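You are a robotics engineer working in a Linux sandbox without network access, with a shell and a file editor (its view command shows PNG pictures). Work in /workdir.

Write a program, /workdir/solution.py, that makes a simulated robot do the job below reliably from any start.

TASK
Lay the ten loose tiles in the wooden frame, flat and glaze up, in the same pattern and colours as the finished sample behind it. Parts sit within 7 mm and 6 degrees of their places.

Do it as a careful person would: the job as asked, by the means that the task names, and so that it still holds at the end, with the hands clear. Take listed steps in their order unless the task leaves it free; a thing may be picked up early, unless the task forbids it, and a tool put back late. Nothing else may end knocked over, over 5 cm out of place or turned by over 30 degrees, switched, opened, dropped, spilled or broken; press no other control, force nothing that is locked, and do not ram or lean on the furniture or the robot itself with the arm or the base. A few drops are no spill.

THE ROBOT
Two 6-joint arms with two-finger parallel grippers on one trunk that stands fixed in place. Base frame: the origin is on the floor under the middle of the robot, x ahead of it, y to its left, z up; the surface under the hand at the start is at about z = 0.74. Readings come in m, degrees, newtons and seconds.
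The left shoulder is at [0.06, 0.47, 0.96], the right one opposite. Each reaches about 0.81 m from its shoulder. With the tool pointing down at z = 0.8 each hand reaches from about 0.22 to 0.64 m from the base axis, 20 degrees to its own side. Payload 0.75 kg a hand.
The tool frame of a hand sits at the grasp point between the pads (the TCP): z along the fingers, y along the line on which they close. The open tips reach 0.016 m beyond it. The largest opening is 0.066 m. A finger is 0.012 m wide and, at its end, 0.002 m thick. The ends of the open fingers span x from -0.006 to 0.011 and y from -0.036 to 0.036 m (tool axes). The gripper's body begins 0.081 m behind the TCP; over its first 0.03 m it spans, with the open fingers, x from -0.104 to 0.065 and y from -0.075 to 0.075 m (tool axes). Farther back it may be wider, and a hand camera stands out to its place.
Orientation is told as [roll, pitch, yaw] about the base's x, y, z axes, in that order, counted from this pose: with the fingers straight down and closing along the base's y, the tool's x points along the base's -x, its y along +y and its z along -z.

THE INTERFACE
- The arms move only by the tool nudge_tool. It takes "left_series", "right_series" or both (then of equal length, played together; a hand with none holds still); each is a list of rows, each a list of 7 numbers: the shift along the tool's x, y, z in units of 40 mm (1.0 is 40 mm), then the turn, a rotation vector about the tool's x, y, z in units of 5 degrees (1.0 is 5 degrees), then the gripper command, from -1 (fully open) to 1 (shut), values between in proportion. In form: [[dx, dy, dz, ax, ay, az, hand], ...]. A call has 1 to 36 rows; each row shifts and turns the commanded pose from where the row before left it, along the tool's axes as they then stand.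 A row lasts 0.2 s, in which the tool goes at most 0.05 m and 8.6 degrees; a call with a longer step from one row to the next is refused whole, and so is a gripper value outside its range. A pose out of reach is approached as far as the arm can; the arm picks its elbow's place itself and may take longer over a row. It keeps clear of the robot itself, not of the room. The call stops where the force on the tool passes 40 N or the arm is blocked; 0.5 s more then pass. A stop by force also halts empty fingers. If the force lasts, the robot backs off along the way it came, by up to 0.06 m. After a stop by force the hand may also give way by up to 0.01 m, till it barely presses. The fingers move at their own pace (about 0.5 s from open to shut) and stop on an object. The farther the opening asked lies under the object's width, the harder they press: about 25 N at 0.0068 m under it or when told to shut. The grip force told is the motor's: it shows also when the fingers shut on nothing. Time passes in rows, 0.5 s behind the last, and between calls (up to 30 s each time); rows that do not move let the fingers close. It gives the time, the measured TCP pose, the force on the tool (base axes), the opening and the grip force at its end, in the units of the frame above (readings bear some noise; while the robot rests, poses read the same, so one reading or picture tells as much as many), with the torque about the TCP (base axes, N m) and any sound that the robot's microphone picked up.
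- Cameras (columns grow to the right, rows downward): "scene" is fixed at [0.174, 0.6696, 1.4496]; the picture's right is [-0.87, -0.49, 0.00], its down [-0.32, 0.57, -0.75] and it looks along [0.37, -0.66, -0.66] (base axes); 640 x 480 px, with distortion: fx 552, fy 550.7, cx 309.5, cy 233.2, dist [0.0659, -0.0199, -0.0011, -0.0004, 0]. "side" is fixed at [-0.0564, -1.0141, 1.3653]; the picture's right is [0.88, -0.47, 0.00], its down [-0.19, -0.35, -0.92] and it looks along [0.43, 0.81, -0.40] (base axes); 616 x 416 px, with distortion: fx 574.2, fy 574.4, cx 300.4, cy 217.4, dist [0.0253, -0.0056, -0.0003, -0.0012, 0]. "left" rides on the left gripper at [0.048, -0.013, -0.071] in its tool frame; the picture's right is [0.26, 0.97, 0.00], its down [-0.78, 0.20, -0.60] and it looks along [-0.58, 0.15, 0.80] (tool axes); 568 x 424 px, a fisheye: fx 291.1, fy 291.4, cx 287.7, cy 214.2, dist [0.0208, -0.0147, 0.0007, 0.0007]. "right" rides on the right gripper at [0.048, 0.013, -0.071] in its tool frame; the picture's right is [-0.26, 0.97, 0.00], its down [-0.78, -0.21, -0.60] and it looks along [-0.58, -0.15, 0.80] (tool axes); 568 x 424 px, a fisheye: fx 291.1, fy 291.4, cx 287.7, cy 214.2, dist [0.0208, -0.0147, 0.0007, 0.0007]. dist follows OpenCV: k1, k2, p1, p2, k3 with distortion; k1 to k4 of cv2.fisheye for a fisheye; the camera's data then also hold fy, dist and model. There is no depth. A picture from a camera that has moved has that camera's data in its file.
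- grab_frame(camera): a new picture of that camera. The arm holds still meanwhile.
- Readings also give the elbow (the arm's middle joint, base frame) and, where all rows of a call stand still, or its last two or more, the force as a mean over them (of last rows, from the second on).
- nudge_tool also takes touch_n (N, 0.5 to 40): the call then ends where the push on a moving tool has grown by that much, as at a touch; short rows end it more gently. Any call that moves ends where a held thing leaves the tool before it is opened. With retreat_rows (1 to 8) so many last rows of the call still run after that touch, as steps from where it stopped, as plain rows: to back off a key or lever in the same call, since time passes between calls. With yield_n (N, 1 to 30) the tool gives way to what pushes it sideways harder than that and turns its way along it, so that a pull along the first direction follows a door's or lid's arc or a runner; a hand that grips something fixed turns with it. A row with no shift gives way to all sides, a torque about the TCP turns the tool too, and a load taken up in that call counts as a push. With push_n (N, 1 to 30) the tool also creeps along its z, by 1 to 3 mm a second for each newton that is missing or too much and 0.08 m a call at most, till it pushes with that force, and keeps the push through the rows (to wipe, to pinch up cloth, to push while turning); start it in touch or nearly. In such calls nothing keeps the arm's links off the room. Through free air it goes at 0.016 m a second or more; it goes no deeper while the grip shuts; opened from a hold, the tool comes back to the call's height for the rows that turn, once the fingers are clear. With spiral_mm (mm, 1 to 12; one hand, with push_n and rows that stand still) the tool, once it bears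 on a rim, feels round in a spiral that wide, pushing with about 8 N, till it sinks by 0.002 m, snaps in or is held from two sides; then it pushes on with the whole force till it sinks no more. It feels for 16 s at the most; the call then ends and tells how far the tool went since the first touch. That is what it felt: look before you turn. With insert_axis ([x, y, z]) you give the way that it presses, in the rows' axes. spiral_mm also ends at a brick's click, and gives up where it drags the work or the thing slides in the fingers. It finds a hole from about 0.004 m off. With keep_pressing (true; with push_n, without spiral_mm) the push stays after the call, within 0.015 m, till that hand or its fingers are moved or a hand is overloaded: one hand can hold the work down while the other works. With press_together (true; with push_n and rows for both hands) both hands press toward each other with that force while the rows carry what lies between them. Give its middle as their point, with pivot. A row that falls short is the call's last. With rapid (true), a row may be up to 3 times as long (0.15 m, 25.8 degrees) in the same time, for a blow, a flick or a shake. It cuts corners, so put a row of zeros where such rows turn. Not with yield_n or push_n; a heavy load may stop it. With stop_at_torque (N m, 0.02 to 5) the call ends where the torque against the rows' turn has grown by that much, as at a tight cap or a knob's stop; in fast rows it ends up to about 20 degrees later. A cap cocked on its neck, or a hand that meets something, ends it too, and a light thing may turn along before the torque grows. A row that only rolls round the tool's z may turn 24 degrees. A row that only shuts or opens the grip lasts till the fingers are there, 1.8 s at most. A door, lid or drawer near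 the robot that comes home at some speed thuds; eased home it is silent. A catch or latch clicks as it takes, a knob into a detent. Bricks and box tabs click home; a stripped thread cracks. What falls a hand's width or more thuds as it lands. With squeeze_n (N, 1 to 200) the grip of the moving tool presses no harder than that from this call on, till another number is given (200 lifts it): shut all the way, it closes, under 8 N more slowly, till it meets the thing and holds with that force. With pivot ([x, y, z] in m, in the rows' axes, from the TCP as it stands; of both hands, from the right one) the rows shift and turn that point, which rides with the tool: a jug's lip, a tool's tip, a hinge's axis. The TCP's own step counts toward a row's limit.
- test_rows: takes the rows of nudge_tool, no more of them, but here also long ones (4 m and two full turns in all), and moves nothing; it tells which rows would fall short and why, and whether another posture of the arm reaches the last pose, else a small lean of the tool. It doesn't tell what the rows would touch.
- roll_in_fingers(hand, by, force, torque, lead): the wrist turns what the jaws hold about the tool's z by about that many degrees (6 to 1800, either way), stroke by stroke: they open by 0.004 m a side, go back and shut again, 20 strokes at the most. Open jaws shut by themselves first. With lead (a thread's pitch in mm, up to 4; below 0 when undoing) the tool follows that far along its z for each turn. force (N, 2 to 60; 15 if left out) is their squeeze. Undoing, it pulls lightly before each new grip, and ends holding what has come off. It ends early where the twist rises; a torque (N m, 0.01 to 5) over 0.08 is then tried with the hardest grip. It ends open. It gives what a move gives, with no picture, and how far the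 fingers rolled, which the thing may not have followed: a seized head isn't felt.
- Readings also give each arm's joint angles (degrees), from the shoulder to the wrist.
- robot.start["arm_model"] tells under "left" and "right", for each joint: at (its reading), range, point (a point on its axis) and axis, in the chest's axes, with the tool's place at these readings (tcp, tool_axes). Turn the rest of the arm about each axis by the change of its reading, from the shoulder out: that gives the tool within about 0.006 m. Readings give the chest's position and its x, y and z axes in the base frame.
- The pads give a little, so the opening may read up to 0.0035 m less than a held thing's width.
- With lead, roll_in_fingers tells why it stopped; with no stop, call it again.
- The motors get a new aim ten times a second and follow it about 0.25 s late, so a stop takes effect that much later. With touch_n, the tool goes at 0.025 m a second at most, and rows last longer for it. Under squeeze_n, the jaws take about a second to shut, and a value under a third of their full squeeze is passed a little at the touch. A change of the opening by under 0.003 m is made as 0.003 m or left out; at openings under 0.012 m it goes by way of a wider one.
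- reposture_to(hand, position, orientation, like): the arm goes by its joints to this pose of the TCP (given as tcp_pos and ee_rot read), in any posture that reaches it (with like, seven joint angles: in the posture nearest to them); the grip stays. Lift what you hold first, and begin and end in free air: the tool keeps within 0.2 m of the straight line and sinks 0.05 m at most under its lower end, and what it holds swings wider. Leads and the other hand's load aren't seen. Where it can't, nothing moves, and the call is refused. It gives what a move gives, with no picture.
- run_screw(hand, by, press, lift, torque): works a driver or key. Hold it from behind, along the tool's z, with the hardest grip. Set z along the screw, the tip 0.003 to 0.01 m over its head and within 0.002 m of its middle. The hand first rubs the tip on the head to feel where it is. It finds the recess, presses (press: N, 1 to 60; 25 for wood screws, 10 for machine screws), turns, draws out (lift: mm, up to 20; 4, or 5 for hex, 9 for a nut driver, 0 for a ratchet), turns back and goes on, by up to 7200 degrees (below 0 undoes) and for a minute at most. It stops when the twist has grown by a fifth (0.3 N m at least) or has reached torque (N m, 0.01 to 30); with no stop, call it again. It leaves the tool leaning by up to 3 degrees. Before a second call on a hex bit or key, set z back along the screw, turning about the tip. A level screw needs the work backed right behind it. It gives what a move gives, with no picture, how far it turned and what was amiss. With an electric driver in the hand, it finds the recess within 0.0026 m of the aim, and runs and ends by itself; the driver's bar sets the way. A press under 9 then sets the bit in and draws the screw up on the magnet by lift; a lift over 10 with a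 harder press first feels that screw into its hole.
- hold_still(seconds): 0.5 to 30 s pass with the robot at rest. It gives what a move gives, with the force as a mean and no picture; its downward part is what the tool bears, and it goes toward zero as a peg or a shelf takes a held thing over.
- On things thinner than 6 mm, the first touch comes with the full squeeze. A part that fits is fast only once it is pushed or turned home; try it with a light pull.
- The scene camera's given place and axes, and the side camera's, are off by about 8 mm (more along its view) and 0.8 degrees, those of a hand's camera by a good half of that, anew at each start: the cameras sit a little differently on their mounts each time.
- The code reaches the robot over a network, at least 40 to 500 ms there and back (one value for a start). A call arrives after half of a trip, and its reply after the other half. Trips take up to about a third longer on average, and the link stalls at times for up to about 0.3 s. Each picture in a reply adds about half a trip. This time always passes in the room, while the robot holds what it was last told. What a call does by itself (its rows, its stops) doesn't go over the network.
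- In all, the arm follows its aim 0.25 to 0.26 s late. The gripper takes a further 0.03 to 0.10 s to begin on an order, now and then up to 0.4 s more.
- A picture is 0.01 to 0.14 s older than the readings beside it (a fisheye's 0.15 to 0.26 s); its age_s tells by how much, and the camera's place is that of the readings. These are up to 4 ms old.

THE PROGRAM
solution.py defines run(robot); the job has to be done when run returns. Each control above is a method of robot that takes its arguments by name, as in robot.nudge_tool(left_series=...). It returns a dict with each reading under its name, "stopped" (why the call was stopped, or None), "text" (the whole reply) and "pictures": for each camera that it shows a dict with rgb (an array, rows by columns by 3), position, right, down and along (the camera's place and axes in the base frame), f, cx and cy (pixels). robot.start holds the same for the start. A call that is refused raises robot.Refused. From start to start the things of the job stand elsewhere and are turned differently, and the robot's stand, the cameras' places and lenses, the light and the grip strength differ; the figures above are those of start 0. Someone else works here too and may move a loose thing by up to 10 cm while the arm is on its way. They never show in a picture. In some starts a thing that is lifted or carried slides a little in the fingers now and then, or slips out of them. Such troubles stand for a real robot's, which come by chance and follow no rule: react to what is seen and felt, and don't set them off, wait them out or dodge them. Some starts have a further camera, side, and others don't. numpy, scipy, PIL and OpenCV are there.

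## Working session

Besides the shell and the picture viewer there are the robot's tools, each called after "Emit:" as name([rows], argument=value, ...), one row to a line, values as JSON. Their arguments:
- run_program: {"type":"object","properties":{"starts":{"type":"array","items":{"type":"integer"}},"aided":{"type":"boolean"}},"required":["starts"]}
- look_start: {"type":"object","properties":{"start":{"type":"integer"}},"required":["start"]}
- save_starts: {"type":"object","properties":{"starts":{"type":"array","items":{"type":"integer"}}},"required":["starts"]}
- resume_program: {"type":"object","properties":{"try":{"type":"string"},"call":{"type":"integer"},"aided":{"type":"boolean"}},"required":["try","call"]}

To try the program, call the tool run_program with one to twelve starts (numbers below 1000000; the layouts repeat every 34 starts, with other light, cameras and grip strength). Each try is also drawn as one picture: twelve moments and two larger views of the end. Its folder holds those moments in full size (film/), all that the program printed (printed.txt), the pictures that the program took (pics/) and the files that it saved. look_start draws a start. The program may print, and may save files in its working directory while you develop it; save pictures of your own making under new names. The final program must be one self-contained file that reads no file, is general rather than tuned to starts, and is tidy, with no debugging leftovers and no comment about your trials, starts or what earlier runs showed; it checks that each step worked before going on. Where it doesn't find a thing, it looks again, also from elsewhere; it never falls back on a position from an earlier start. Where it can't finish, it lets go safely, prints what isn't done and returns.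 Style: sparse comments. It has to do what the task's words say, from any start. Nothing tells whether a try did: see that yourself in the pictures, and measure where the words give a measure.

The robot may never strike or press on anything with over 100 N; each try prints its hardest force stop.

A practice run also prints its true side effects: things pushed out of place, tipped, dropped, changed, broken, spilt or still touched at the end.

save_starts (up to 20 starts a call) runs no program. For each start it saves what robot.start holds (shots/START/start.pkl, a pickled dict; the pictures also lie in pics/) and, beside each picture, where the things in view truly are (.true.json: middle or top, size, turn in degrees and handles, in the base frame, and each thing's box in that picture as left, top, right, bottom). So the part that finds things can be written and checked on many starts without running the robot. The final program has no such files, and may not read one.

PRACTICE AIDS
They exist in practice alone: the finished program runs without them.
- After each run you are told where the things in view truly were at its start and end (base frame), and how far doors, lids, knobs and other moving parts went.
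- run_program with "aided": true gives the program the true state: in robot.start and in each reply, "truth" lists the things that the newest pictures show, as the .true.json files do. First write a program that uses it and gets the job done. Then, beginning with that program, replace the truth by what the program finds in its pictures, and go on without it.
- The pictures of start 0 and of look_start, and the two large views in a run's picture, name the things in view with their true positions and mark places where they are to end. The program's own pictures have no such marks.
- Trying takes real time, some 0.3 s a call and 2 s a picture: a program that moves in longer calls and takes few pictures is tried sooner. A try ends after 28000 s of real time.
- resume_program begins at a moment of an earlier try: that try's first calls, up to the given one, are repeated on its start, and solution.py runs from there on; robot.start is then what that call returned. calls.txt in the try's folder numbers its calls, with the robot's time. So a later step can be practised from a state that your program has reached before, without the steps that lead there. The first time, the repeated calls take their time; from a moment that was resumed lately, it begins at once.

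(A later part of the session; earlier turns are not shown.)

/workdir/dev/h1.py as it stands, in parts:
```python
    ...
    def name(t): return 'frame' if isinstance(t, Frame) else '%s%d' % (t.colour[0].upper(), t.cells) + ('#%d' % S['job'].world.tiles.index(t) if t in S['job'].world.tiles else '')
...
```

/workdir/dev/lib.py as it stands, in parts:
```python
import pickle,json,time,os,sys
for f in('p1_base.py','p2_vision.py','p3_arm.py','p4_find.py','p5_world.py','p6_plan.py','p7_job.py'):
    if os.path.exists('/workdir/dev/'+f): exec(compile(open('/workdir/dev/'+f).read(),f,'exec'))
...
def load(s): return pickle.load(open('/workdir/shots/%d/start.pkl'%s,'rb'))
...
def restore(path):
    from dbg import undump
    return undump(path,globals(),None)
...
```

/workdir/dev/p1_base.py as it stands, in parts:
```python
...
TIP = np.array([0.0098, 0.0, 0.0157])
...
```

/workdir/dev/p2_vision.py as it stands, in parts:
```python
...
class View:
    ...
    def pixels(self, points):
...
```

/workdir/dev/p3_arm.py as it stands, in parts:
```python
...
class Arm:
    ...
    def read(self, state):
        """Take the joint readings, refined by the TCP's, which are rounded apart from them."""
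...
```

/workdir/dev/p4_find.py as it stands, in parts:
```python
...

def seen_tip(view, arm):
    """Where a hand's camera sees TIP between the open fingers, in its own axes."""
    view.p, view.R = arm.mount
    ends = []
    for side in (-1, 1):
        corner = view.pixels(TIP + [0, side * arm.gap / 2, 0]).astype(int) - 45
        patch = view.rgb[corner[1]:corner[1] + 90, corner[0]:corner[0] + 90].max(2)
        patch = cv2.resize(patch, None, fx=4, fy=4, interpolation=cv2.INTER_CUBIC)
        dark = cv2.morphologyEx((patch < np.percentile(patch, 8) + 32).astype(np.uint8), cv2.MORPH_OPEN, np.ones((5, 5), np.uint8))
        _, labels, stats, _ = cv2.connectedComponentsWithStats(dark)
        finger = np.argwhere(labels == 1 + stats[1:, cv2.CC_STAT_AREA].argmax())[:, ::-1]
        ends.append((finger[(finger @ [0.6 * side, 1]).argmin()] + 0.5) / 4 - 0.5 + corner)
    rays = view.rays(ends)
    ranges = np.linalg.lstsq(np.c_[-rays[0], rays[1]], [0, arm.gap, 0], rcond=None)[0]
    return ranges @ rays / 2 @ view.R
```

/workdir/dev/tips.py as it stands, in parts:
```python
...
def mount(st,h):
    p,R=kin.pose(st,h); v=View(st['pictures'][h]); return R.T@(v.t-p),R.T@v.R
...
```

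Emit:
run_program(starts=[2,3,4,6,7,8,9,10,11,12,13,24], aided=true)

```text
start 2: the program ran to its end; ended at 820 s after 458 calls; force stops 0; side effects: none; picture: runs/016_start2/film.png
truly, at the start (base frame, m): oblong tile middle [0.465, 0.245, 0.757], turned -87.0 degrees; square tile middle [0.5, 0.36, 0.757], turned -85.0 degrees; oblong tile middle [0.55, -0.225, 0.757], turned -92.0 degrees; oblong tile middle [0.635, 0.245, 0.757], turned -93.0 degrees; oblong tile middle [0.635, -0.225, 0.757], turned -88.0 degrees; oblong tile middle [0.465, -0.225, 0.757], turned -86.0 degrees; oblong tile middle [0.55, 0.245, 0.757], turned -91.0 degrees; square tile middle [0.595, 0.36, 0.757], turned -94.0 degrees; square tile middle [0.595, -0.34, 0.757], turned -87.0 degrees; square tile middle [0.488, -0.35, 0.757], turned 176.0 degrees; wooden frame middle [0.545, 0.01, 0.761], turned -90.0 degrees; tile kit board middle [0.555, 0.01, 0.746], turned -90.0 degrees
truly, at the end (base frame, m): oblong tile middle [0.467, 0.064, 0.769], turned -90.0 degrees; square tile middle [0.47, -0.012, 0.769], turned -88.0 degrees; oblong tile middle [0.599, 0.04, 0.769], turned 1.0 degrees; oblong tile middle [0.547, 0.089, 0.769], turned 0.0 degrees; oblong tile middle [0.573, -0.041, 0.769], turned -90.0 degrees; oblong tile middle [0.494, -0.068, 0.769], turned 0.0 degrees; oblong tile middle [0.523, 0.013, 0.769], turned -90.0 degrees; square tile middle [0.624, 0.09, 0.769], turned -89.0 degrees; square tile middle [0.624, -0.01, 0.769], turned -89.0 degrees; square tile middle [0.625, -0.065, 0.769], turned -180.0 degrees
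All tiles are laid.
calls 458 clock 819.5

start 3: the program ran to its end; ended at 648 s after 484 calls; force stops 0; side effects: none; picture: runs/016_start3/film.png
truly, at the start (base frame, m): oblong tile middle [0.465, 0.245, 0.757], turned -87.0 degrees; square tile middle [0.486, 0.377, 0.757], turned 170.0 degrees; oblong tile middle [0.55, -0.225, 0.757], turned -92.0 degrees; oblong tile middle [0.635, 0.245, 0.757], turned -93.0 degrees; oblong tile middle [0.645, -0.261, 0.757], turned -14.0 degrees; oblong tile middle [0.465, -0.225, 0.757], turned -86.0 degrees; oblong tile middle [0.55, 0.245, 0.757], turned -91.0 degrees; square tile middle [0.595, 0.36, 0.757], turned -94.0 degrees; square tile middle [0.595, -0.34, 0.757], turned -87.0 degrees; square tile middle [0.5, -0.34, 0.757], turned -96.0 degrees; wooden frame middle [0.545, 0.01, 0.761], turned -90.0 degrees; tile kit board middle [0.555, 0.01, 0.746], turned -90.0 degrees
truly, at the end (base frame, m): oblong tile middle [0.467, 0.063, 0.769], turned -90.0 degrees; square tile middle [0.467, -0.013, 0.769], turned -180.0 degrees; oblong tile middle [0.598, 0.038, 0.769], turned 0.0 degrees; oblong tile middle [0.548, 0.089, 0.769], turned 0.0 degrees; oblong tile middle [0.571, -0.043, 0.769], turned 89.0 degrees; oblong tile middle [0.494, -0.068, 0.769], turned 0.0 degrees; oblong tile middle [0.521, 0.01, 0.769], turned -91.0 degrees; square tile middle [0.624, 0.089, 0.769], turned -90.0 degrees; square tile middle [0.624, -0.013, 0.769], turned -90.0 degrees; square tile middle [0.623, -0.068, 0.769], turned -89.0 degrees
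All tiles are laid.
calls 484 clock 647.9

start 4: the program ran to its end; ended at 660 s after 502 calls; force stops 0; side effects: none; picture: runs/016_start4/film.png
truly, at the start (base frame, m): oblong tile middle [0.465, 0.245, 0.757], turned -87.0 degrees; square tile middle [0.5, 0.36, 0.757], turned -85.0 degrees; oblong tile middle [0.543, -0.185, 0.757], turned -80.0 degrees; oblong tile middle [0.635, 0.245, 0.757], turned -93.0 degrees; oblong tile middle [0.635, -0.225, 0.757], turned -88.0 degrees; oblong tile middle [0.465, -0.225, 0.757], turned -86.0 degrees; oblong tile middle [0.55, 0.245, 0.757], turned -91.0 degrees; square tile middle [0.595, 0.36, 0.757], turned -94.0 degrees; square tile middle [0.595, -0.34, 0.757], turned -87.0 degrees; square tile middle [0.493, -0.35, 0.757], turned -23.0 degrees; wooden frame middle [0.545, 0.01, 0.761], turned -90.0 degrees; tile kit board middle [0.555, 0.01, 0.746], turned -90.0 degrees
truly, at the end (base frame, m): oblong tile middle [0.468, 0.063, 0.769], turned -90.0 degrees; square tile middle [0.467, -0.013, 0.769], turned -90.0 degrees; oblong tile middle [0.598, 0.038, 0.769], turned 0.0 degrees; oblong tile middle [0.548, 0.089, 0.769], turned 0.0 degrees; oblong tile middle [0.573, -0.043, 0.769], turned -90.0 degrees; oblong tile middle [0.493, -0.067, 0.769], turned 0.0 degrees; oblong tile middle [0.521, 0.012, 0.769], turned -88.0 degrees; square tile middle [0.624, 0.089, 0.769], turned -90.0 degrees; square tile middle [0.624, -0.012, 0.769], turned -90.0 degrees; square tile middle [0.623, -0.065, 0.769], turned 0.0 degrees
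All tiles are laid.
calls 502 clock 660.2

start 6: the program ran to its end; ended at 754 s after 535 calls; force stops 0; side effects: none; picture: runs/016_start6/film.png
truly, at the start (base frame, m): oblong tile middle [0.465, 0.245, 0.757], turned -87.0 degrees; square tile middle [0.5, 0.36, 0.757], turned -85.0 degrees; oblong tile middle [0.55, -0.225, 0.757], turned -92.0 degrees; oblong tile middle [0.635, 0.245, 0.757], turned -93.0 degrees; oblong tile middle [0.635, -0.225, 0.757], turned -88.0 degrees; oblong tile middle [0.465, -0.225, 0.757], turned -86.0 degrees; oblong tile middle [0.55, 0.245, 0.757], turned -91.0 degrees; square tile middle [0.595, 0.36, 0.757], turned -94.0 degrees; square tile middle [0.595, -0.34, 0.757], turned -87.0 degrees; square tile middle [0.5, -0.34, 0.757], turned -96.0 degrees; wooden frame middle [0.545, 0.01, 0.761], turned -90.0 degrees; tile kit board middle [0.555, 0.01, 0.746], turned -90.0 degrees
truly, at the end (base frame, m): oblong tile middle [0.475, 0.067, 0.769], turned -89.0 degrees; square tile middle [0.478, -0.009, 0.769], turned -89.0 degrees; oblong tile middle [0.607, 0.045, 0.769], turned 1.0 degrees; oblong tile middle [0.555, 0.094, 0.769], turned 1.0 degrees; oblong tile middle [0.584, -0.036, 0.769], turned -89.0 degrees; oblong tile middle [0.504, -0.064, 0.769], turned 1.0 degrees; oblong tile middle [0.532, 0.017, 0.769], turned -89.0 degrees; square tile middle [0.632, 0.096, 0.769], turned -89.0 degrees; square tile middle [0.634, -0.005, 0.769], turned -88.0 degrees; square tile middle [0.635, -0.06, 0.769], turned -89.0 degrees
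All tiles are laid.
calls 535 clock 753.9

start 7: the program ran to its end; ended at 531 s after 405 calls; force stops 0; side effects: none; picture: runs/016_start7/film.png
truly, at the start (base frame, m): oblong tile middle [0.465, 0.245, 0.757], turned -87.0 degrees; square tile middle [0.5, 0.36, 0.757], turned -85.0 degrees; oblong tile middle [0.55, -0.225, 0.757], turned -92.0 degrees; oblong tile middle [0.635, 0.245, 0.757], turned -93.0 degrees; oblong tile middle [0.635, -0.225, 0.757], turned -88.0 degrees; oblong tile middle [0.465, -0.225, 0.757], turned -86.0 degrees; oblong tile middle [0.552, 0.21, 0.757], turned 78.0 degrees; square tile middle [0.595, 0.36, 0.757], turned -94.0 degrees; square tile middle [0.595, -0.34, 0.757], turned -87.0 degrees; square tile middle [0.482, -0.319, 0.757], turned -4.0 degrees; wooden frame middle [0.545, 0.01, 0.761], turned -90.0 degrees; tile kit board middle [0.555, 0.01, 0.746], turned -90.0 degrees
truly, at the end (base frame, m): oblong tile middle [0.468, 0.064, 0.769], turned -90.0 degrees; square tile middle [0.47, -0.014, 0.769], turned -90.0 degrees; oblong tile middle [0.598, 0.039, 0.769], turned 0.0 degrees; oblong tile middle [0.549, 0.09, 0.769], turned 0.0 degrees; oblong tile middle [0.573, -0.039, 0.769], turned -90.0 degrees; oblong tile middle [0.495, -0.066, 0.769], turned 0.0 degrees; oblong tile middle [0.521, 0.013, 0.769], turned 91.0 degrees; square tile middle [0.625, 0.09, 0.769], turned -90.0 degrees; square tile middle [0.625, -0.013, 0.769], turned -91.0 degrees; square tile middle [0.625, -0.067, 0.769], turned 0.0 degrees
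All tiles are laid.
calls 405 clock 531.1

start 8: the program ran to its end; ended at 730 s after 557 calls; force stops 0; side effects: none; picture: runs/016_start8/film.png
truly, at the start (base frame, m): oblong tile middle [0.515, 0.245, 0.757], turned -87.0 degrees; square tile middle [0.55, 0.36, 0.757], turned -85.0 degrees; oblong tile middle [0.6, -0.225, 0.757], turned -92.0 degrees; oblong tile middle [0.685, 0.245, 0.757], turned -93.0 degrees; oblong tile middle [0.685, -0.225, 0.757], turned -88.0 degrees; oblong tile middle [0.497, -0.225, 0.757], turned -175.0 degrees; oblong tile middle [0.6, 0.245, 0.757], turned -91.0 degrees; square tile middle [0.639, 0.346, 0.757], turned -100.0 degrees; square tile middle [0.626, -0.348, 0.757], turned 74.0 degrees; square tile middle [0.55, -0.34, 0.757], turned -96.0 degrees; tile backer board middle [0.0, -0.95, 0.83], turned 90.0 degrees
truly, at the end (base frame, m): oblong tile middle [0.519, 0.064, 0.769], turned -91.0 degrees; square tile middle [0.518, -0.012, 0.769], turned -91.0 degrees; oblong tile middle [0.649, 0.039, 0.769], turned 0.0 degrees; oblong tile middle [0.599, 0.092, 0.769], turned 0.0 degrees; oblong tile middle [0.625, -0.038, 0.769], turned -90.0 degrees; oblong tile middle [0.546, -0.064, 0.769], turned 180.0 degrees; oblong tile middle [0.573, 0.016, 0.769], turned -89.0 degrees; square tile middle [0.675, 0.089, 0.769], turned -90.0 degrees; square tile middle [0.675, -0.013, 0.769], turned 90.0 degrees; square tile middle [0.675, -0.064, 0.769], turned -90.0 degrees
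All tiles are laid.
calls 557 clock 729.7

start 9: the program ran to its end; ended at 708 s after 492 calls; force stops 0; side effects: none; picture: runs/016_start9/film.png
truly, at the start (base frame, m): oblong tile middle [0.465, 0.195, 0.757], turned -87.0 degrees; square tile middle [0.486, 0.33, 0.757], turned -41.0 degrees; oblong tile middle [0.55, -0.275, 0.757], turned -92.0 degrees; oblong tile middle [0.635, 0.195, 0.757], turned -93.0 degrees; oblong tile middle [0.635, -0.275, 0.757], turned -88.0 degrees; oblong tile middle [0.465, -0.275, 0.757], turned -86.0 degrees; oblong tile middle [0.55, 0.195, 0.757], turned -91.0 degrees; square tile middle [0.595, 0.31, 0.757], turned -94.0 degrees; square tile middle [0.608, -0.387, 0.757], turned 8.0 degrees; square tile middle [0.5, -0.39, 0.757], turned -96.0 degrees; wooden frame middle [0.545, -0.04, 0.761], turned -90.0 degrees; tile kit board middle [0.555, -0.04, 0.746], turned -90.0 degrees
truly, at the end (base frame, m): oblong tile middle [0.47, 0.011, 0.769], turned -91.0 degrees; square tile middle [0.472, -0.07, 0.769], turned -1.0 degrees; oblong tile middle [0.601, -0.02, 0.769], turned 179.0 degrees; oblong tile middle [0.551, 0.034, 0.769], turned -1.0 degrees; oblong tile middle [0.576, -0.095, 0.769], turned -91.0 degrees; oblong tile middle [0.496, -0.12, 0.769], turned -1.0 degrees; oblong tile middle [0.525, -0.045, 0.769], turned -91.0 degrees; square tile middle [0.627, 0.034, 0.769], turned -91.0 degrees; square tile middle [0.627, -0.071, 0.769], turned -1.0 degrees; square tile middle [0.626, -0.121, 0.769], turned -91.0 degrees
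All tiles are laid.
calls 492 clock 707.5

start 10: the program ran to its end; ended at 581 s after 458 calls; force stops 0; side effects: none; picture: runs/016_start10/film.png
truly, at the start (base frame, m): oblong tile middle [0.465, 0.245, 0.757], turned -87.0 degrees; square tile middle [0.5, 0.36, 0.757], turned -85.0 degrees; oblong tile middle [0.55, -0.225, 0.757], turned -92.0 degrees; oblong tile middle [0.635, 0.245, 0.757], turned -93.0 degrees; oblong tile middle [0.635, -0.225, 0.757], turned -88.0 degrees; oblong tile middle [0.465, -0.225, 0.757], turned -86.0 degrees; oblong tile middle [0.55, 0.245, 0.757], turned -91.0 degrees; square tile middle [0.595, 0.36, 0.757], turned -94.0 degrees; square tile middle [0.609, -0.345, 0.757], turned -177.0 degrees; square tile middle [0.5, -0.34, 0.757], turned -96.0 degrees; wooden frame middle [0.545, 0.01, 0.761], turned -90.0 degrees; tile kit board middle [0.555, 0.01, 0.746], turned -90.0 degrees
truly, at the end (base frame, m): oblong tile middle [0.468, 0.063, 0.769], turned -90.0 degrees; square tile middle [0.467, -0.013, 0.769], turned -90.0 degrees; oblong tile middle [0.598, 0.038, 0.769], turned 0.0 degrees; oblong tile middle [0.548, 0.088, 0.769], turned 1.0 degrees; oblong tile middle [0.574, -0.042, 0.769], turned -90.0 degrees; oblong tile middle [0.493, -0.067, 0.769], turned 0.0 degrees; oblong tile middle [0.522, 0.011, 0.769], turned -90.0 degrees; square tile middle [0.624, 0.089, 0.769], turned -90.0 degrees; square tile middle [0.624, -0.015, 0.769], turned 180.0 degrees; square tile middle [0.624, -0.068, 0.769], turned -90.0 degrees
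All tiles are laid.
calls 458 clock 580.6

start 11: the program ran to its end; ended at 681 s after 520 calls; force stops 0; side effects: none; picture: runs/016_start11/film.png
truly, at the start (base frame, m): oblong tile middle [0.465, 0.245, 0.757], turned -87.0 degrees; square tile middle [0.481, 0.365, 0.757], turned 125.0 degrees; oblong tile middle [0.55, -0.225, 0.757], turned -92.0 degrees; oblong tile middle [0.635, 0.245, 0.757], turned -93.0 degrees; oblong tile middle [0.635, -0.225, 0.757], turned -88.0 degrees; oblong tile middle [0.465, -0.225, 0.757], turned -86.0 degrees; oblong tile middle [0.55, 0.245, 0.757], turned -91.0 degrees; square tile middle [0.595, 0.36, 0.757], turned -94.0 degrees; square tile middle [0.598, -0.356, 0.757], turned -88.0 degrees; square tile middle [0.5, -0.34, 0.757], turned -96.0 degrees; wooden frame middle [0.545, 0.01, 0.761], turned -90.0 degrees; tile kit board middle [0.555, 0.01, 0.746], turned -90.0 degrees
truly, at the end (base frame, m): oblong tile middle [0.466, 0.066, 0.769], turned -90.0 degrees; square tile middle [0.466, -0.01, 0.769], turned 90.0 degrees; oblong tile middle [0.598, 0.041, 0.769], turned 0.0 degrees; oblong tile middle [0.547, 0.091, 0.769], turned 1.0 degrees; oblong tile middle [0.573, -0.039, 0.769], turned -90.0 degrees; oblong tile middle [0.492, -0.065, 0.769], turned 0.0 degrees; oblong tile middle [0.521, 0.015, 0.769], turned -90.0 degrees; square tile middle [0.623, 0.092, 0.769], turned -90.0 degrees; square tile middle [0.623, -0.009, 0.769], turned -90.0 degrees; square tile middle [0.624, -0.065, 0.769], turned -90.0 degrees
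All tiles are laid.
calls 520 clock 680.6

start 12: the program ran to its end; ended at 198 s after 68 calls; force stops 0; side effects: none; picture: runs/016_start12/film.png
truly, at the start (base frame, m): oblong tile middle [0.465, 0.245, 0.757], turned -87.0 degrees; square tile middle [0.487, 0.346, 0.757], turned -29.0 degrees; oblong tile middle [0.55, -0.225, 0.757], turned -92.0 degrees; oblong tile middle [0.635, 0.245, 0.757], turned -93.0 degrees; oblong tile middle [0.635, -0.225, 0.757], turned -88.0 degrees; oblong tile middle [0.465, -0.225, 0.757], turned -86.0 degrees; oblong tile middle [0.55, 0.245, 0.757], turned -91.0 degrees; square tile middle [0.595, 0.36, 0.757], turned -94.0 degrees; square tile middle [0.595, -0.34, 0.757], turned -87.0 degrees; square tile middle [0.5, -0.34, 0.757], turned -96.0 degrees; wooden frame middle [0.545, 0.01, 0.761], turned -90.0 degrees; tile kit board middle [0.555, 0.01, 0.746], turned -90.0 degrees
truly, at the end (base frame, m): oblong tile middle [0.465, 0.245, 0.757], turned -87.0 degrees; square tile middle [0.487, 0.346, 0.757], turned -29.0 degrees; oblong tile middle [0.55, -0.225, 0.757], turned -92.0 degrees; oblong tile middle [0.635, 0.245, 0.757], turned -93.0 degrees; oblong tile middle [0.635, -0.225, 0.757], turned -88.0 degrees; oblong tile middle [0.465, -0.225, 0.757], turned -86.0 degrees; oblong tile middle [0.55, 0.245, 0.757], turned -91.0 degrees; square tile middle [0.595, 0.36, 0.757], turned -94.0 degrees; square tile middle [0.595, -0.34, 0.757], turned -87.0 degrees; square tile middle [0.5, -0.34, 0.757], turned -96.0 degrees
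Stopped, as a yellow tile was lost. Not laid: the yellow tile at row 1, column 4; the blue tile at row 1, column 3; the green tile at row 2, column 3; the white tile at row 1, column 2; the yellow tile at row 1, column 1; the white tile at row 3, column 4; the green tile at row 3, column 2; the white tile at row 2, column 1; the blue tile at row 4, column 3; the green tile at row 4, column 1.
calls 68 clock 197.8

start 13: the program ran to its end; ended at 664 s after 486 calls; force stops 0; side effects: none; picture: runs/016_start13/film.png
truly, at the start (base frame, m): oblong tile middle [0.465, 0.245, 0.757], turned -87.0 degrees; square tile middle [0.5, 0.36, 0.757], turned -85.0 degrees; oblong tile middle [0.55, -0.225, 0.757], turned -92.0 degrees; oblong tile middle [0.635, 0.245, 0.757], turned -93.0 degrees; oblong tile middle [0.635, -0.225, 0.757], turned -88.0 degrees; oblong tile middle [0.465, -0.225, 0.757], turned -86.0 degrees; oblong tile middle [0.55, 0.245, 0.757], turned -91.0 degrees; square tile middle [0.595, 0.36, 0.757], turned -94.0 degrees; square tile middle [0.595, -0.34, 0.757], turned -87.0 degrees; square tile middle [0.5, -0.34, 0.757], turned -96.0 degrees; wooden frame middle [0.545, 0.01, 0.761], turned -90.0 degrees; tile kit board middle [0.555, 0.01, 0.746], turned -90.0 degrees; tile backer board middle [-0.05, -0.95, 0.83], turned 90.0 degrees
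truly, at the end (base frame, m): oblong tile middle [0.472, 0.064, 0.769], turned -89.0 degrees; square tile middle [0.471, -0.013, 0.769], turned -89.0 degrees; oblong tile middle [0.601, 0.04, 0.769], turned 0.0 degrees; oblong tile middle [0.552, 0.09, 0.769], turned 0.0 degrees; oblong tile middle [0.577, -0.041, 0.769], turned -90.0 degrees; oblong tile middle [0.497, -0.066, 0.769], turned 0.0 degrees; oblong tile middle [0.526, 0.014, 0.769], turned -90.0 degrees; square tile middle [0.628, 0.09, 0.769], turned -90.0 degrees; square tile middle [0.627, -0.012, 0.769], turned -90.0 degrees; square tile middle [0.627, -0.066, 0.769], turned -90.0 degrees
All tiles are laid.
calls 486 clock 664.0

start 24: the program ran to its end; ended at 715 s after 614 calls; force stops 0; side effects: none; picture: runs/016_start24/film.png
truly, at the start (base frame, m): oblong tile middle [0.515, 0.245, 0.757], turned -87.0 degrees; square tile middle [0.55, 0.36, 0.757], turned -85.0 degrees; oblong tile middle [0.6, -0.225, 0.757], turned -92.0 degrees; oblong tile middle [0.685, 0.245, 0.757], turned -93.0 degrees; oblong tile middle [0.685, -0.225, 0.757], turned -88.0 degrees; oblong tile middle [0.515, -0.225, 0.757], turned -86.0 degrees; oblong tile middle [0.6, 0.245, 0.757], turned -91.0 degrees; square tile middle [0.645, 0.36, 0.757], turned -94.0 degrees; square tile middle [0.645, -0.34, 0.757], turned -87.0 degrees; square tile middle [0.55, -0.34, 0.757], turned -96.0 degrees
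truly, at the end (base frame, m): oblong tile middle [0.522, 0.065, 0.769], turned -89.0 degrees; square tile middle [0.524, -0.012, 0.769], turned -89.0 degrees; oblong tile middle [0.653, 0.044, 0.769], turned 1.0 degrees; oblong tile middle [0.602, 0.092, 0.769], turned 1.0 degrees; oblong tile middle [0.63, -0.033, 0.769], turned -89.0 degrees; oblong tile middle [0.553, -0.064, 0.769], turned -179.0 degrees; oblong tile middle [0.577, 0.014, 0.769], turned -89.0 degrees; square tile middle [0.678, 0.094, 0.769], turned -89.0 degrees; square tile middle [0.68, -0.007, 0.769], turned -89.0 degrees; square tile middle [0.681, -0.061, 0.769], turned -89.0 degrees
All tiles are laid.
calls 614 clock 714.6
```

View /workdir/runs/016_start6/film.png

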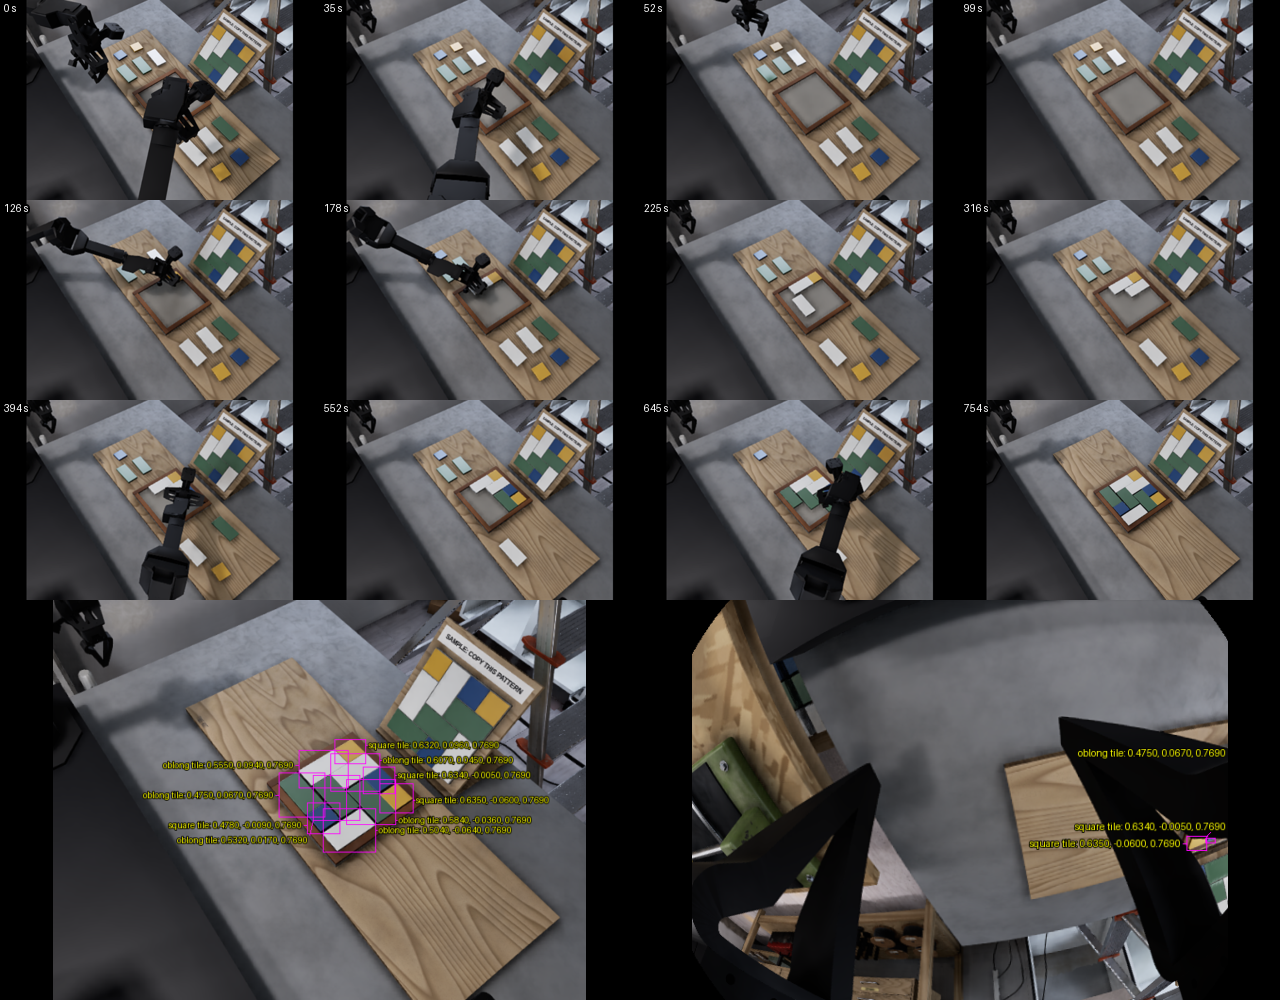

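```bash
cd /workdir; cut -c1-190 runs/016_start12/log.txt | grep -v "<-"
```

```text
[5 13s]   look l fit 0.71 tip [-89.5, 243.5, 160.2]
[5 13s]   stock 10 readings 0
[7 18s]   look l fit 0.76 tip [-73.0, 88.3, 117.4]
[7 18s]   stock 10 readings 1
[9 24s]   look l fit 0.76 tip [-63.2, 219.1, 76.5]
[9 24s]   stock 10 readings 1
[12 34s]   look r fit 0.69 tip [-96.5, -269.3, 157.7]
[12 34s]   stock 10 readings 1
[14 38s]   look r fit 0.79 tip [-68.6, -85.1, 115.9]
[14 38s]   stock 10 readings 2
[16 44s]   look r fit 0.79 tip [-57.8, -223.8, 74.2]
[16 44s]   stock 10 readings 2
[16 44s] SURVEY frame [545.0, -2.2, 764.0] -0.25 readings 2 
   B1#0(-58.2,335.9,-7.0 y61.8 t0.0 fit0.47/4) true+(0.2,0.1,0.0 y-0.8 t0)[0.36 0.   0.   1.  ] 
   W2#1(-80.2,-236.8,-7.0 y94.2 t0.0 fit0.93/11) true+(0.2,1.8,0.0 y-0.2 t0)[0.36 0.05 0.   0.01] 
   W2#2(90.2,234.1,-7.0 y87.1 t0.0 fit0.71/6) true+(-0.2,0.9,0.0 y-0.1 t0)[0.36 0.05 0.   0.  ] 
   B1#3(50.5,-352.8,-7.0 y2.7 t0.0 fit0.00/0) true+(-0.5,2.8,0.0 y0.3 t0)[0.36 0.   0.   1.  ] 
   G2#4(5.4,234.6,-7.0 y88.6 t0.0 fit0.55/6) true+(-0.4,0.4,0.0 y0.4 t0)[0.36 0.03 1.   0.  ] 
   W2#5(5.4,-236.7,-7.0 y88.0 t0.0 fit0.86/15) true+(-0.4,1.7,0.0 y-0.0 t0)[0.36 0.07 0.   0.01] 
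   Y1#6(50.2,349.6,-7.0 y-3.6 t0.0 fit0.44/3) true+(-0.2,0.4,0.0 y-0.4 t0)[0.36 1.   0.   0.  ] 
   G2#7(91.1,-237.4,-7.0 y92.4 t0.0 fit0.72/6) true+(-1.1,2.4,0.0 y-0.4 t0)[0.36 0.   1.   0.  ] 
   Y1#8(-42.6,-354.0,-7.0 y-3.6 t0.0 fit0.00/0) true+(-2.4,4.0,0.0 y-2.4 t0)[0.36 0.94 0.   0.  ] 
   G2#9(-80.6,234.8,-7.0 y93.3 t0.0 fit0.41/4) true+(0.6,0.2,0.0 y-0.3 t0)[0.36 0.   1.   0.  ]
[16 44s] left err [-0.27, 0.0, -0.42, 2.17, 0.52, -1.01] [-1.12, -2.12, -0.4] [0.34, -0.15, 0.06] [1.27, -8.33, 0.88]
[16 44s] right err [-2.66, -7.19, 3.4, -0.73, 1.2, -4.39] [43.7, 8.1, -71.9] [-2.26, 0.41, 0.28] [31.7, 54.8, -82.0]
[16 44s] 
[16 44s] PICK right Y1#8(-42.6,-354.0,-7.0 y-3.6 t0.0 fit0.00/0) true+(-2.4,4.0,0.0 y-2.4 t0) az-3 lean29 cost 0.01 pt [0.0, 0.0, 0.0] open 66.0
[18 50s] UPSET something has moved
[18 50s]   look r NOFIT tip [-42.5, -350.7, 37.5] Y1#8(-42.6,-354.0,-7.0 y-3.6 t0.0 fit0.15/19)LOST true+(-2.4,4.0,0.0 y-2.4 t0)
[18 50s] RECOVER
[20 53s]   look r NOFIT tip [-42.9, -350.8, 38.3]
[20 53s] SEARCH W2#1(-80.2,-236.8,-7.0 y94.2 t0.0 fit0.01/25)LOST true+(0.2,1.8,0.0 y-0.2 t0)
[22 57s]   look r NOFIT tip [-93.0, -289.2, 137.0]
[24 61s]   look r NOFIT tip [-48.6, -278.0, 115.8]
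[27 72s]   look l NOFIT tip [-203.9, -85.8, 155.2]
[30 83s]   look r NOFIT tip [-76.3, -101.0, 166.9]
[32 87s]   look r NOFIT tip [-46.5, -360.7, 166.7]
[35 96s]   look l NOFIT tip [-78.5, 100.8, 166.8]
[37 100s]   look l fit 0.70 tip [-79.7, 298.8, 163.5]
[40 110s]   look r fit 0.40 tip [-77.4, -102.7, 169.5]
[40 110s]   -> W2#1(11.4,-241.8,2.3 y87.2 t6.7 PROP fit0.01/25) true+(-6.4,6.8,-9.3 y0.8 t0)
[40 110s] SEARCH Y1#8(-38.0,-353.1,-7.0 y-3.2 t0.0 fit0.15/19)LOST true+(-7.0,3.1,0.0 y-2.8 t0)
[42 117s]   look r NOFIT tip [-67.7, -352.1, 136.9]
[44 122s]   look r NOFIT tip [-2.7, -407.3, 114.4]
[47 132s]   look l NOFIT tip [-215.3, -94.1, 155.2]
[50 144s]   look r NOFIT tip [-79.5, -103.0, 166.5]
[52 148s]   look r NOFIT tip [-50.0, -358.2, 167.1]
[55 157s]   look l NOFIT tip [-80.9, 98.2, 167.1]
[57 161s]   look l fit 0.70 tip [-83.3, 296.8, 164.7]
[60 171s]   look r fit 0.41 tip [-78.8, -101.9, 167.1]
[62 177s]   look r NOFIT tip [-75.6, -297.8, 167.4]
[65 186s]   look l fit 0.52 tip [-81.4, 98.4, 166.9]
[67 192s]   look l fit 0.64 tip [-84.6, 297.7, 165.4]
[67 192s] STUCK a yellow tile was lost
[67 192s]   -> Y1#8(-38.4,-352.6,-7.0 y-3.2 t0.0 fit0.15/19)LOST true+(-6.6,2.6,0.0 y-2.8 t0)
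[68 198s] END cpu 18.55
```

```bash
cd /workdir/dev; cat mont.py; cat > t_tip.py <<'E'
from lib import *
import glob
for run in sorted(glob.glob('/workdir/runs/01[56]_start*')):
    out=[]
    for n in (5,7,9,12,14,16):
        j=restore(run+'/l%03d.pkl'%n)[0]; pic=pickle.load(open(run+'/p%03d.pkl'%n,'rb'))[0]
        v=View(pic); a=j.arm; s=seen_tip(v,a); out.append(a.name[0]+str(np.round((TIP-a.mount[0]-a.mount[1]@s)*1e3,1).tolist()))
    print(run[-11:],*out)
E
python3 t_tip.py; python3 mont.py 016_start12 12 14 16 18
```

```text
import cv2,numpy as np,sys
d=sys.argv[1]; ims=[cv2.imread('/workdir/runs/%s/v%03d.jpg'%(d,int(n))) for n in sys.argv[2:]]
ims=[cv2.resize(i,(568,424)) if i is not None else np.zeros((424,568,3),np.uint8) for i in ims]
for i,n in zip(ims,sys.argv[2:]): cv2.putText(i,n,(5,415),0,0.7,(0,255,255),2)
if len(ims)%2: ims.append(ims[0]*0)
cv2.imwrite('/workdir/view/a.png',np.vstack([np.hstack(ims[k:k+2]) for k in range(0,len(ims),2)]))
/015_start1 l[3.7, 0.9, 4.2] l[3.6, 1.1, 4.4] l[3.5, 1.1, 4.5] r[-2.1, -1.0, -1.2] r[-2.1, -0.9, -1.5] r[-2.1, -0.9, -1.4]
015_start14 l[-4.8, 3.1, -1.4] l[-4.9, 3.1, -1.2] l[5.6, -10.9, -30.8] r[4.1, -5.0, 2.4] r[4.1, -4.9, 2.3] r[4.2, -4.8, 2.0]
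/015_start5 l[0.4, -3.5, -1.7] l[0.4, -3.4, -1.7] l[0.3, -3.3, -1.7] r[-2.6, -4.0, 1.3] r[-2.6, -4.0, 1.0] r[-2.7, -3.9, 1.2]
016_start10 l[-0.7, 4.6, -1.3] l[-1.1, 4.6, -0.5] l[-1.1, 4.7, -0.5] r[-5.1, 3.4, -0.1] r[-5.0, 3.4, -0.5] r[-5.0, 3.4, -0.4]
016_start11 l[-1.5, 2.5, 6.6] l[-1.5, 2.5, 6.7] l[-1.7, 2.6, 6.8] r[-4.2, 1.6, 4.2] r[-4.3, 1.7, 4.0] r[-4.3, 1.7, 4.0]
016_start12 l[-1.2, -2.5, -0.5] l[-1.2, -2.6, -0.1] l[-1.3, -2.6, -0.4] r[13.6, -7.0, -13.8] r[50.5, 15.5, -75.6] r[27.0, 9.2, -90.4]
016_start13 l[6.2, -2.4, -8.9] l[5.7, -2.1, -8.1] l[6.0, -2.3, -8.8] r[7.5, -1.6, -2.2] r[7.2, -1.6, -1.9] r[7.2, -1.6, -2.0]
/016_start2 l[1.0, 2.7, 0.5] l[1.3, 2.6, 0.5] l[1.3, 2.7, 0.4] r[2.8, 3.9, -3.7] r[2.6, 3.8, -3.6] r[2.7, 3.9, -3.7]
016_start24 l[0.1, 4.2, 1.1] l[-0.1, 4.2, 1.3] l[0.1, 4.2, 1.2] r[1.3, -3.6, 7.5] r[1.3, -3.8, 7.5] r[1.3, -3.7, 7.4]
/016_start3 l[0.3, -1.2, 6.4] l[0.3, -1.2, 6.3] l[0.2, -1.1, 6.5] r[-0.3, 6.4, 1.1] r[-0.2, 6.4, 0.9] r[-0.3, 6.4, 0.8]
/016_start4 l[2.4, 5.1, -4.6] l[2.4, 5.3, -4.1] l[2.4, 5.3, -4.2] r[-0.8, 5.9, 2.4] r[-1.1, 5.7, 2.8] r[-0.9, 5.8, 2.7]
/016_start6 l[-2.0, 6.2, 3.5] l[19.3, -13.5, -34.5] l[-1.9, 6.2, 3.3] r[-5.0, -1.6, 5.3] r[-4.9, -1.6, 5.0] r[-4.9, -1.6, 5.2]
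/016_start7 l[0.1, -3.3, 5.4] l[0.1, -3.3, 5.5] l[0.1, -3.3, 5.3] r[-1.5, -3.3, -3.0] r[-1.7, -3.5, -2.8] r[-1.4, -3.2, -3.1]
/016_start8 l[-6.2, 4.0, 1.4] l[-6.1, 3.9, 1.3] l[-6.1, 4.0, 1.2] r[-5.4, 2.3, 9.9] r[-5.6, 2.3, 10.1] r[1.4, 14.2, -8.9]
/016_start9 l[-4.0, -5.6, 3.7] l[-4.4, -5.5, 4.6] l[-4.3, -5.4, 4.3] r[-3.2, 0.2, 8.0] r[-3.2, 0.1, 8.0] r[-3.3, 0.2, 7.9]
```

View /workdir/view/a.png

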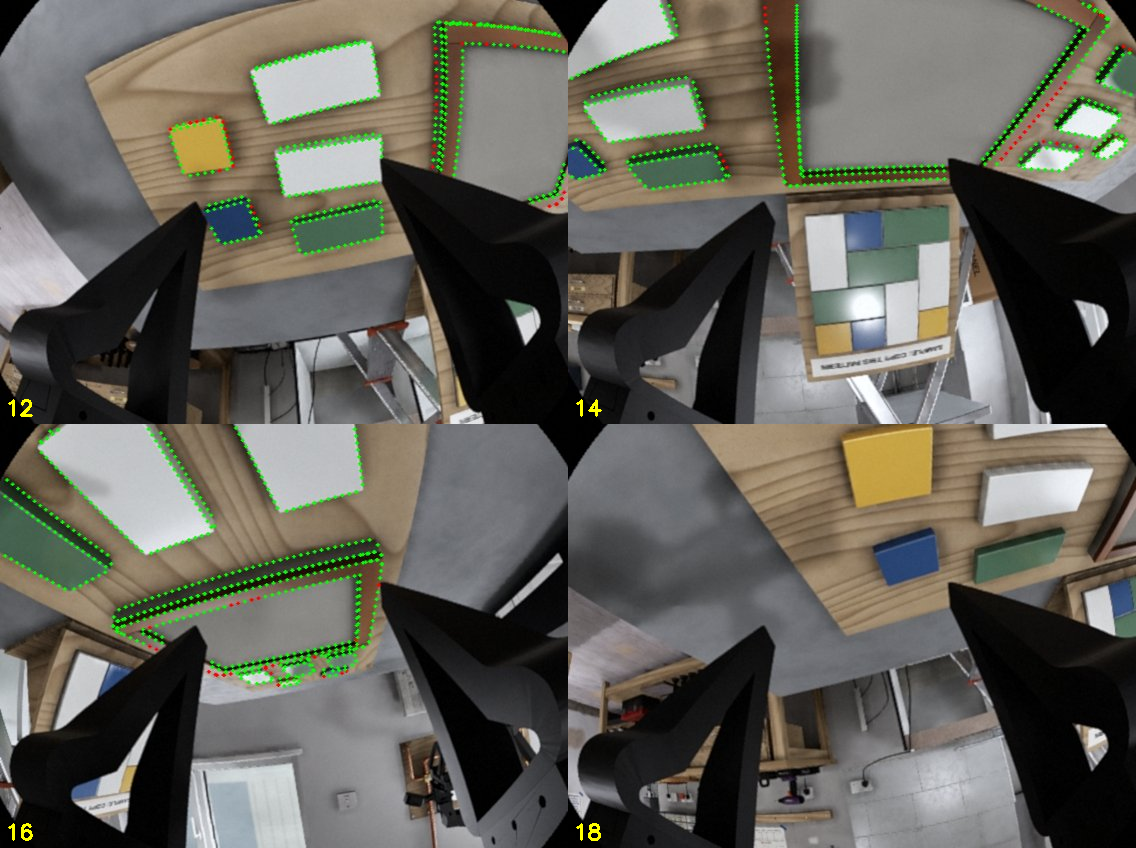

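```bash
cd /workdir/dev; python3 - <<'E'
s=open('p4_find.py').read()
old=s[s.index("def seen_tip(view, arm):"):]
new='''def seen_tip(views, arm):
    """Where a hand's camera sees TIP between the open fingers, in its own axes; None if they do not stand out."""
    view, ends = views[-1], []
    view.p, view.R = arm.mount
    brightest = np.max([other.rgb.max(2) for other in views], axis=0)
    for side in (-1, 1):
        corner = view.pixels(TIP + [0, side * arm.gap / 2, 0]).astype(int) - 55
        patch = brightest[corner[1]:corner[1] + 110, corner[0]:corner[0] + 110]
        patch = cv2.resize(patch, None, fx=4, fy=4, interpolation=cv2.INTER_CUBIC)
        limit = np.mean(np.percentile(patch, (5, 5, 75)))
        dark = cv2.morphologyEx((patch < limit).astype(np.uint8), cv2.MORPH_OPEN, np.ones((5, 5), np.uint8))
        _, labels, stats, _ = cv2.connectedComponentsWithStats(dark)
        finger = np.argwhere(labels == 1 + stats[1:, cv2.CC_STAT_AREA].argmax())[:, ::-1]
        ends.append((finger[(finger @ [0.6 * side, 1]).argmin()] + 0.5) / 4 - 0.5 + corner)
    rays = view.rays(ends)
    ranges, residue = np.linalg.lstsq(np.c_[-rays[0], rays[1]], [0, arm.gap, 0], rcond=None)[:2]
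    tip = ranges @ rays / 2
    print(end='%.1f' % (residue[0] ** 0.5 * 1e3))
    return tip @ view.R if residue[0] < 0.002 ** 2 and np.linalg.norm(view.p + tip - TIP) < 0.02 else None
'''
open('p4_find.py','w').write(s.replace(old,new))
E
cat > t_tip.py <<'E'
from lib import *
import glob
for run in sorted(glob.glob('/workdir/runs/01[56]_start*')):
    print(run[-11:],end=' ')
    for ns in ((5,7,9),(12,14,16)):
        j=restore(run+'/l%03d.pkl'%ns[-1])[0]; vs=[View(pickle.load(open(run+'/p%03d.pkl'%n,'rb'))[0]) for n in ns]
        a=j.arm; s=seen_tip(vs,a); print(' '+a.name[0]+str(None if s is None else np.round((TIP-a.mount[0]-a.mount[1]@s)*1e3,1).tolist()),end='  ')
    print()
E
python3 t_tip.py
```

```text
/015_start1 0.0 l[3.6, 1.1, 4.3]  0.5 r[-2.1, -1.0, -1.4]  
015_start14 0.4 l[-4.9, 3.1, -1.5]  0.1 r[4.1, -4.9, 2.0]  
/015_start5 0.1 l[0.4, -3.5, -1.9]  0.4 r[-2.6, -4.0, 1.1]  
016_start10 0.8 l[-0.9, 4.6, -0.9]  0.4 r[-5.0, 3.5, -0.5]  
016_start11 0.1 l[-1.6, 2.6, 6.6]  0.1 r[-4.1, 1.6, 3.6]  
016_start12 0.4 l[-1.3, -2.6, -0.3]  0.3 r[8.1, -0.5, 3.3]  
016_start13 0.1 l[6.0, -2.4, -8.8]  0.0 r[7.2, -1.5, -2.0]  
/016_start2 0.3 l[1.3, 2.7, 0.3]  0.5 r[2.6, 3.8, -3.6]  
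016_start24 0.1 l[-0.1, 4.2, 1.2]  0.2 r[1.3, -3.6, 7.3]  
/016_start3 0.5 l[0.2, -1.2, 6.3]  0.1 r[-0.4, 6.4, 0.8]  
/016_start4 0.3 l[2.3, 5.4, -4.3]  0.2 r[-0.9, 6.0, 2.1]  
/016_start6 0.1 l[-1.9, 6.3, 3.2]  0.1 r[-5.0, -1.7, 5.1]  
/016_start7 0.3 l[0.1, -3.2, 5.3]  0.8 r[-1.6, -3.3, -3.1]  
/016_start8 0.1 l[-6.3, 3.9, 1.1]  0.2 r[-5.6, 2.4, 9.7]  
/016_start9 0.0 l[-4.2, -5.6, 4.0]  1.0 r[-3.2, 0.2, 7.7]  
```

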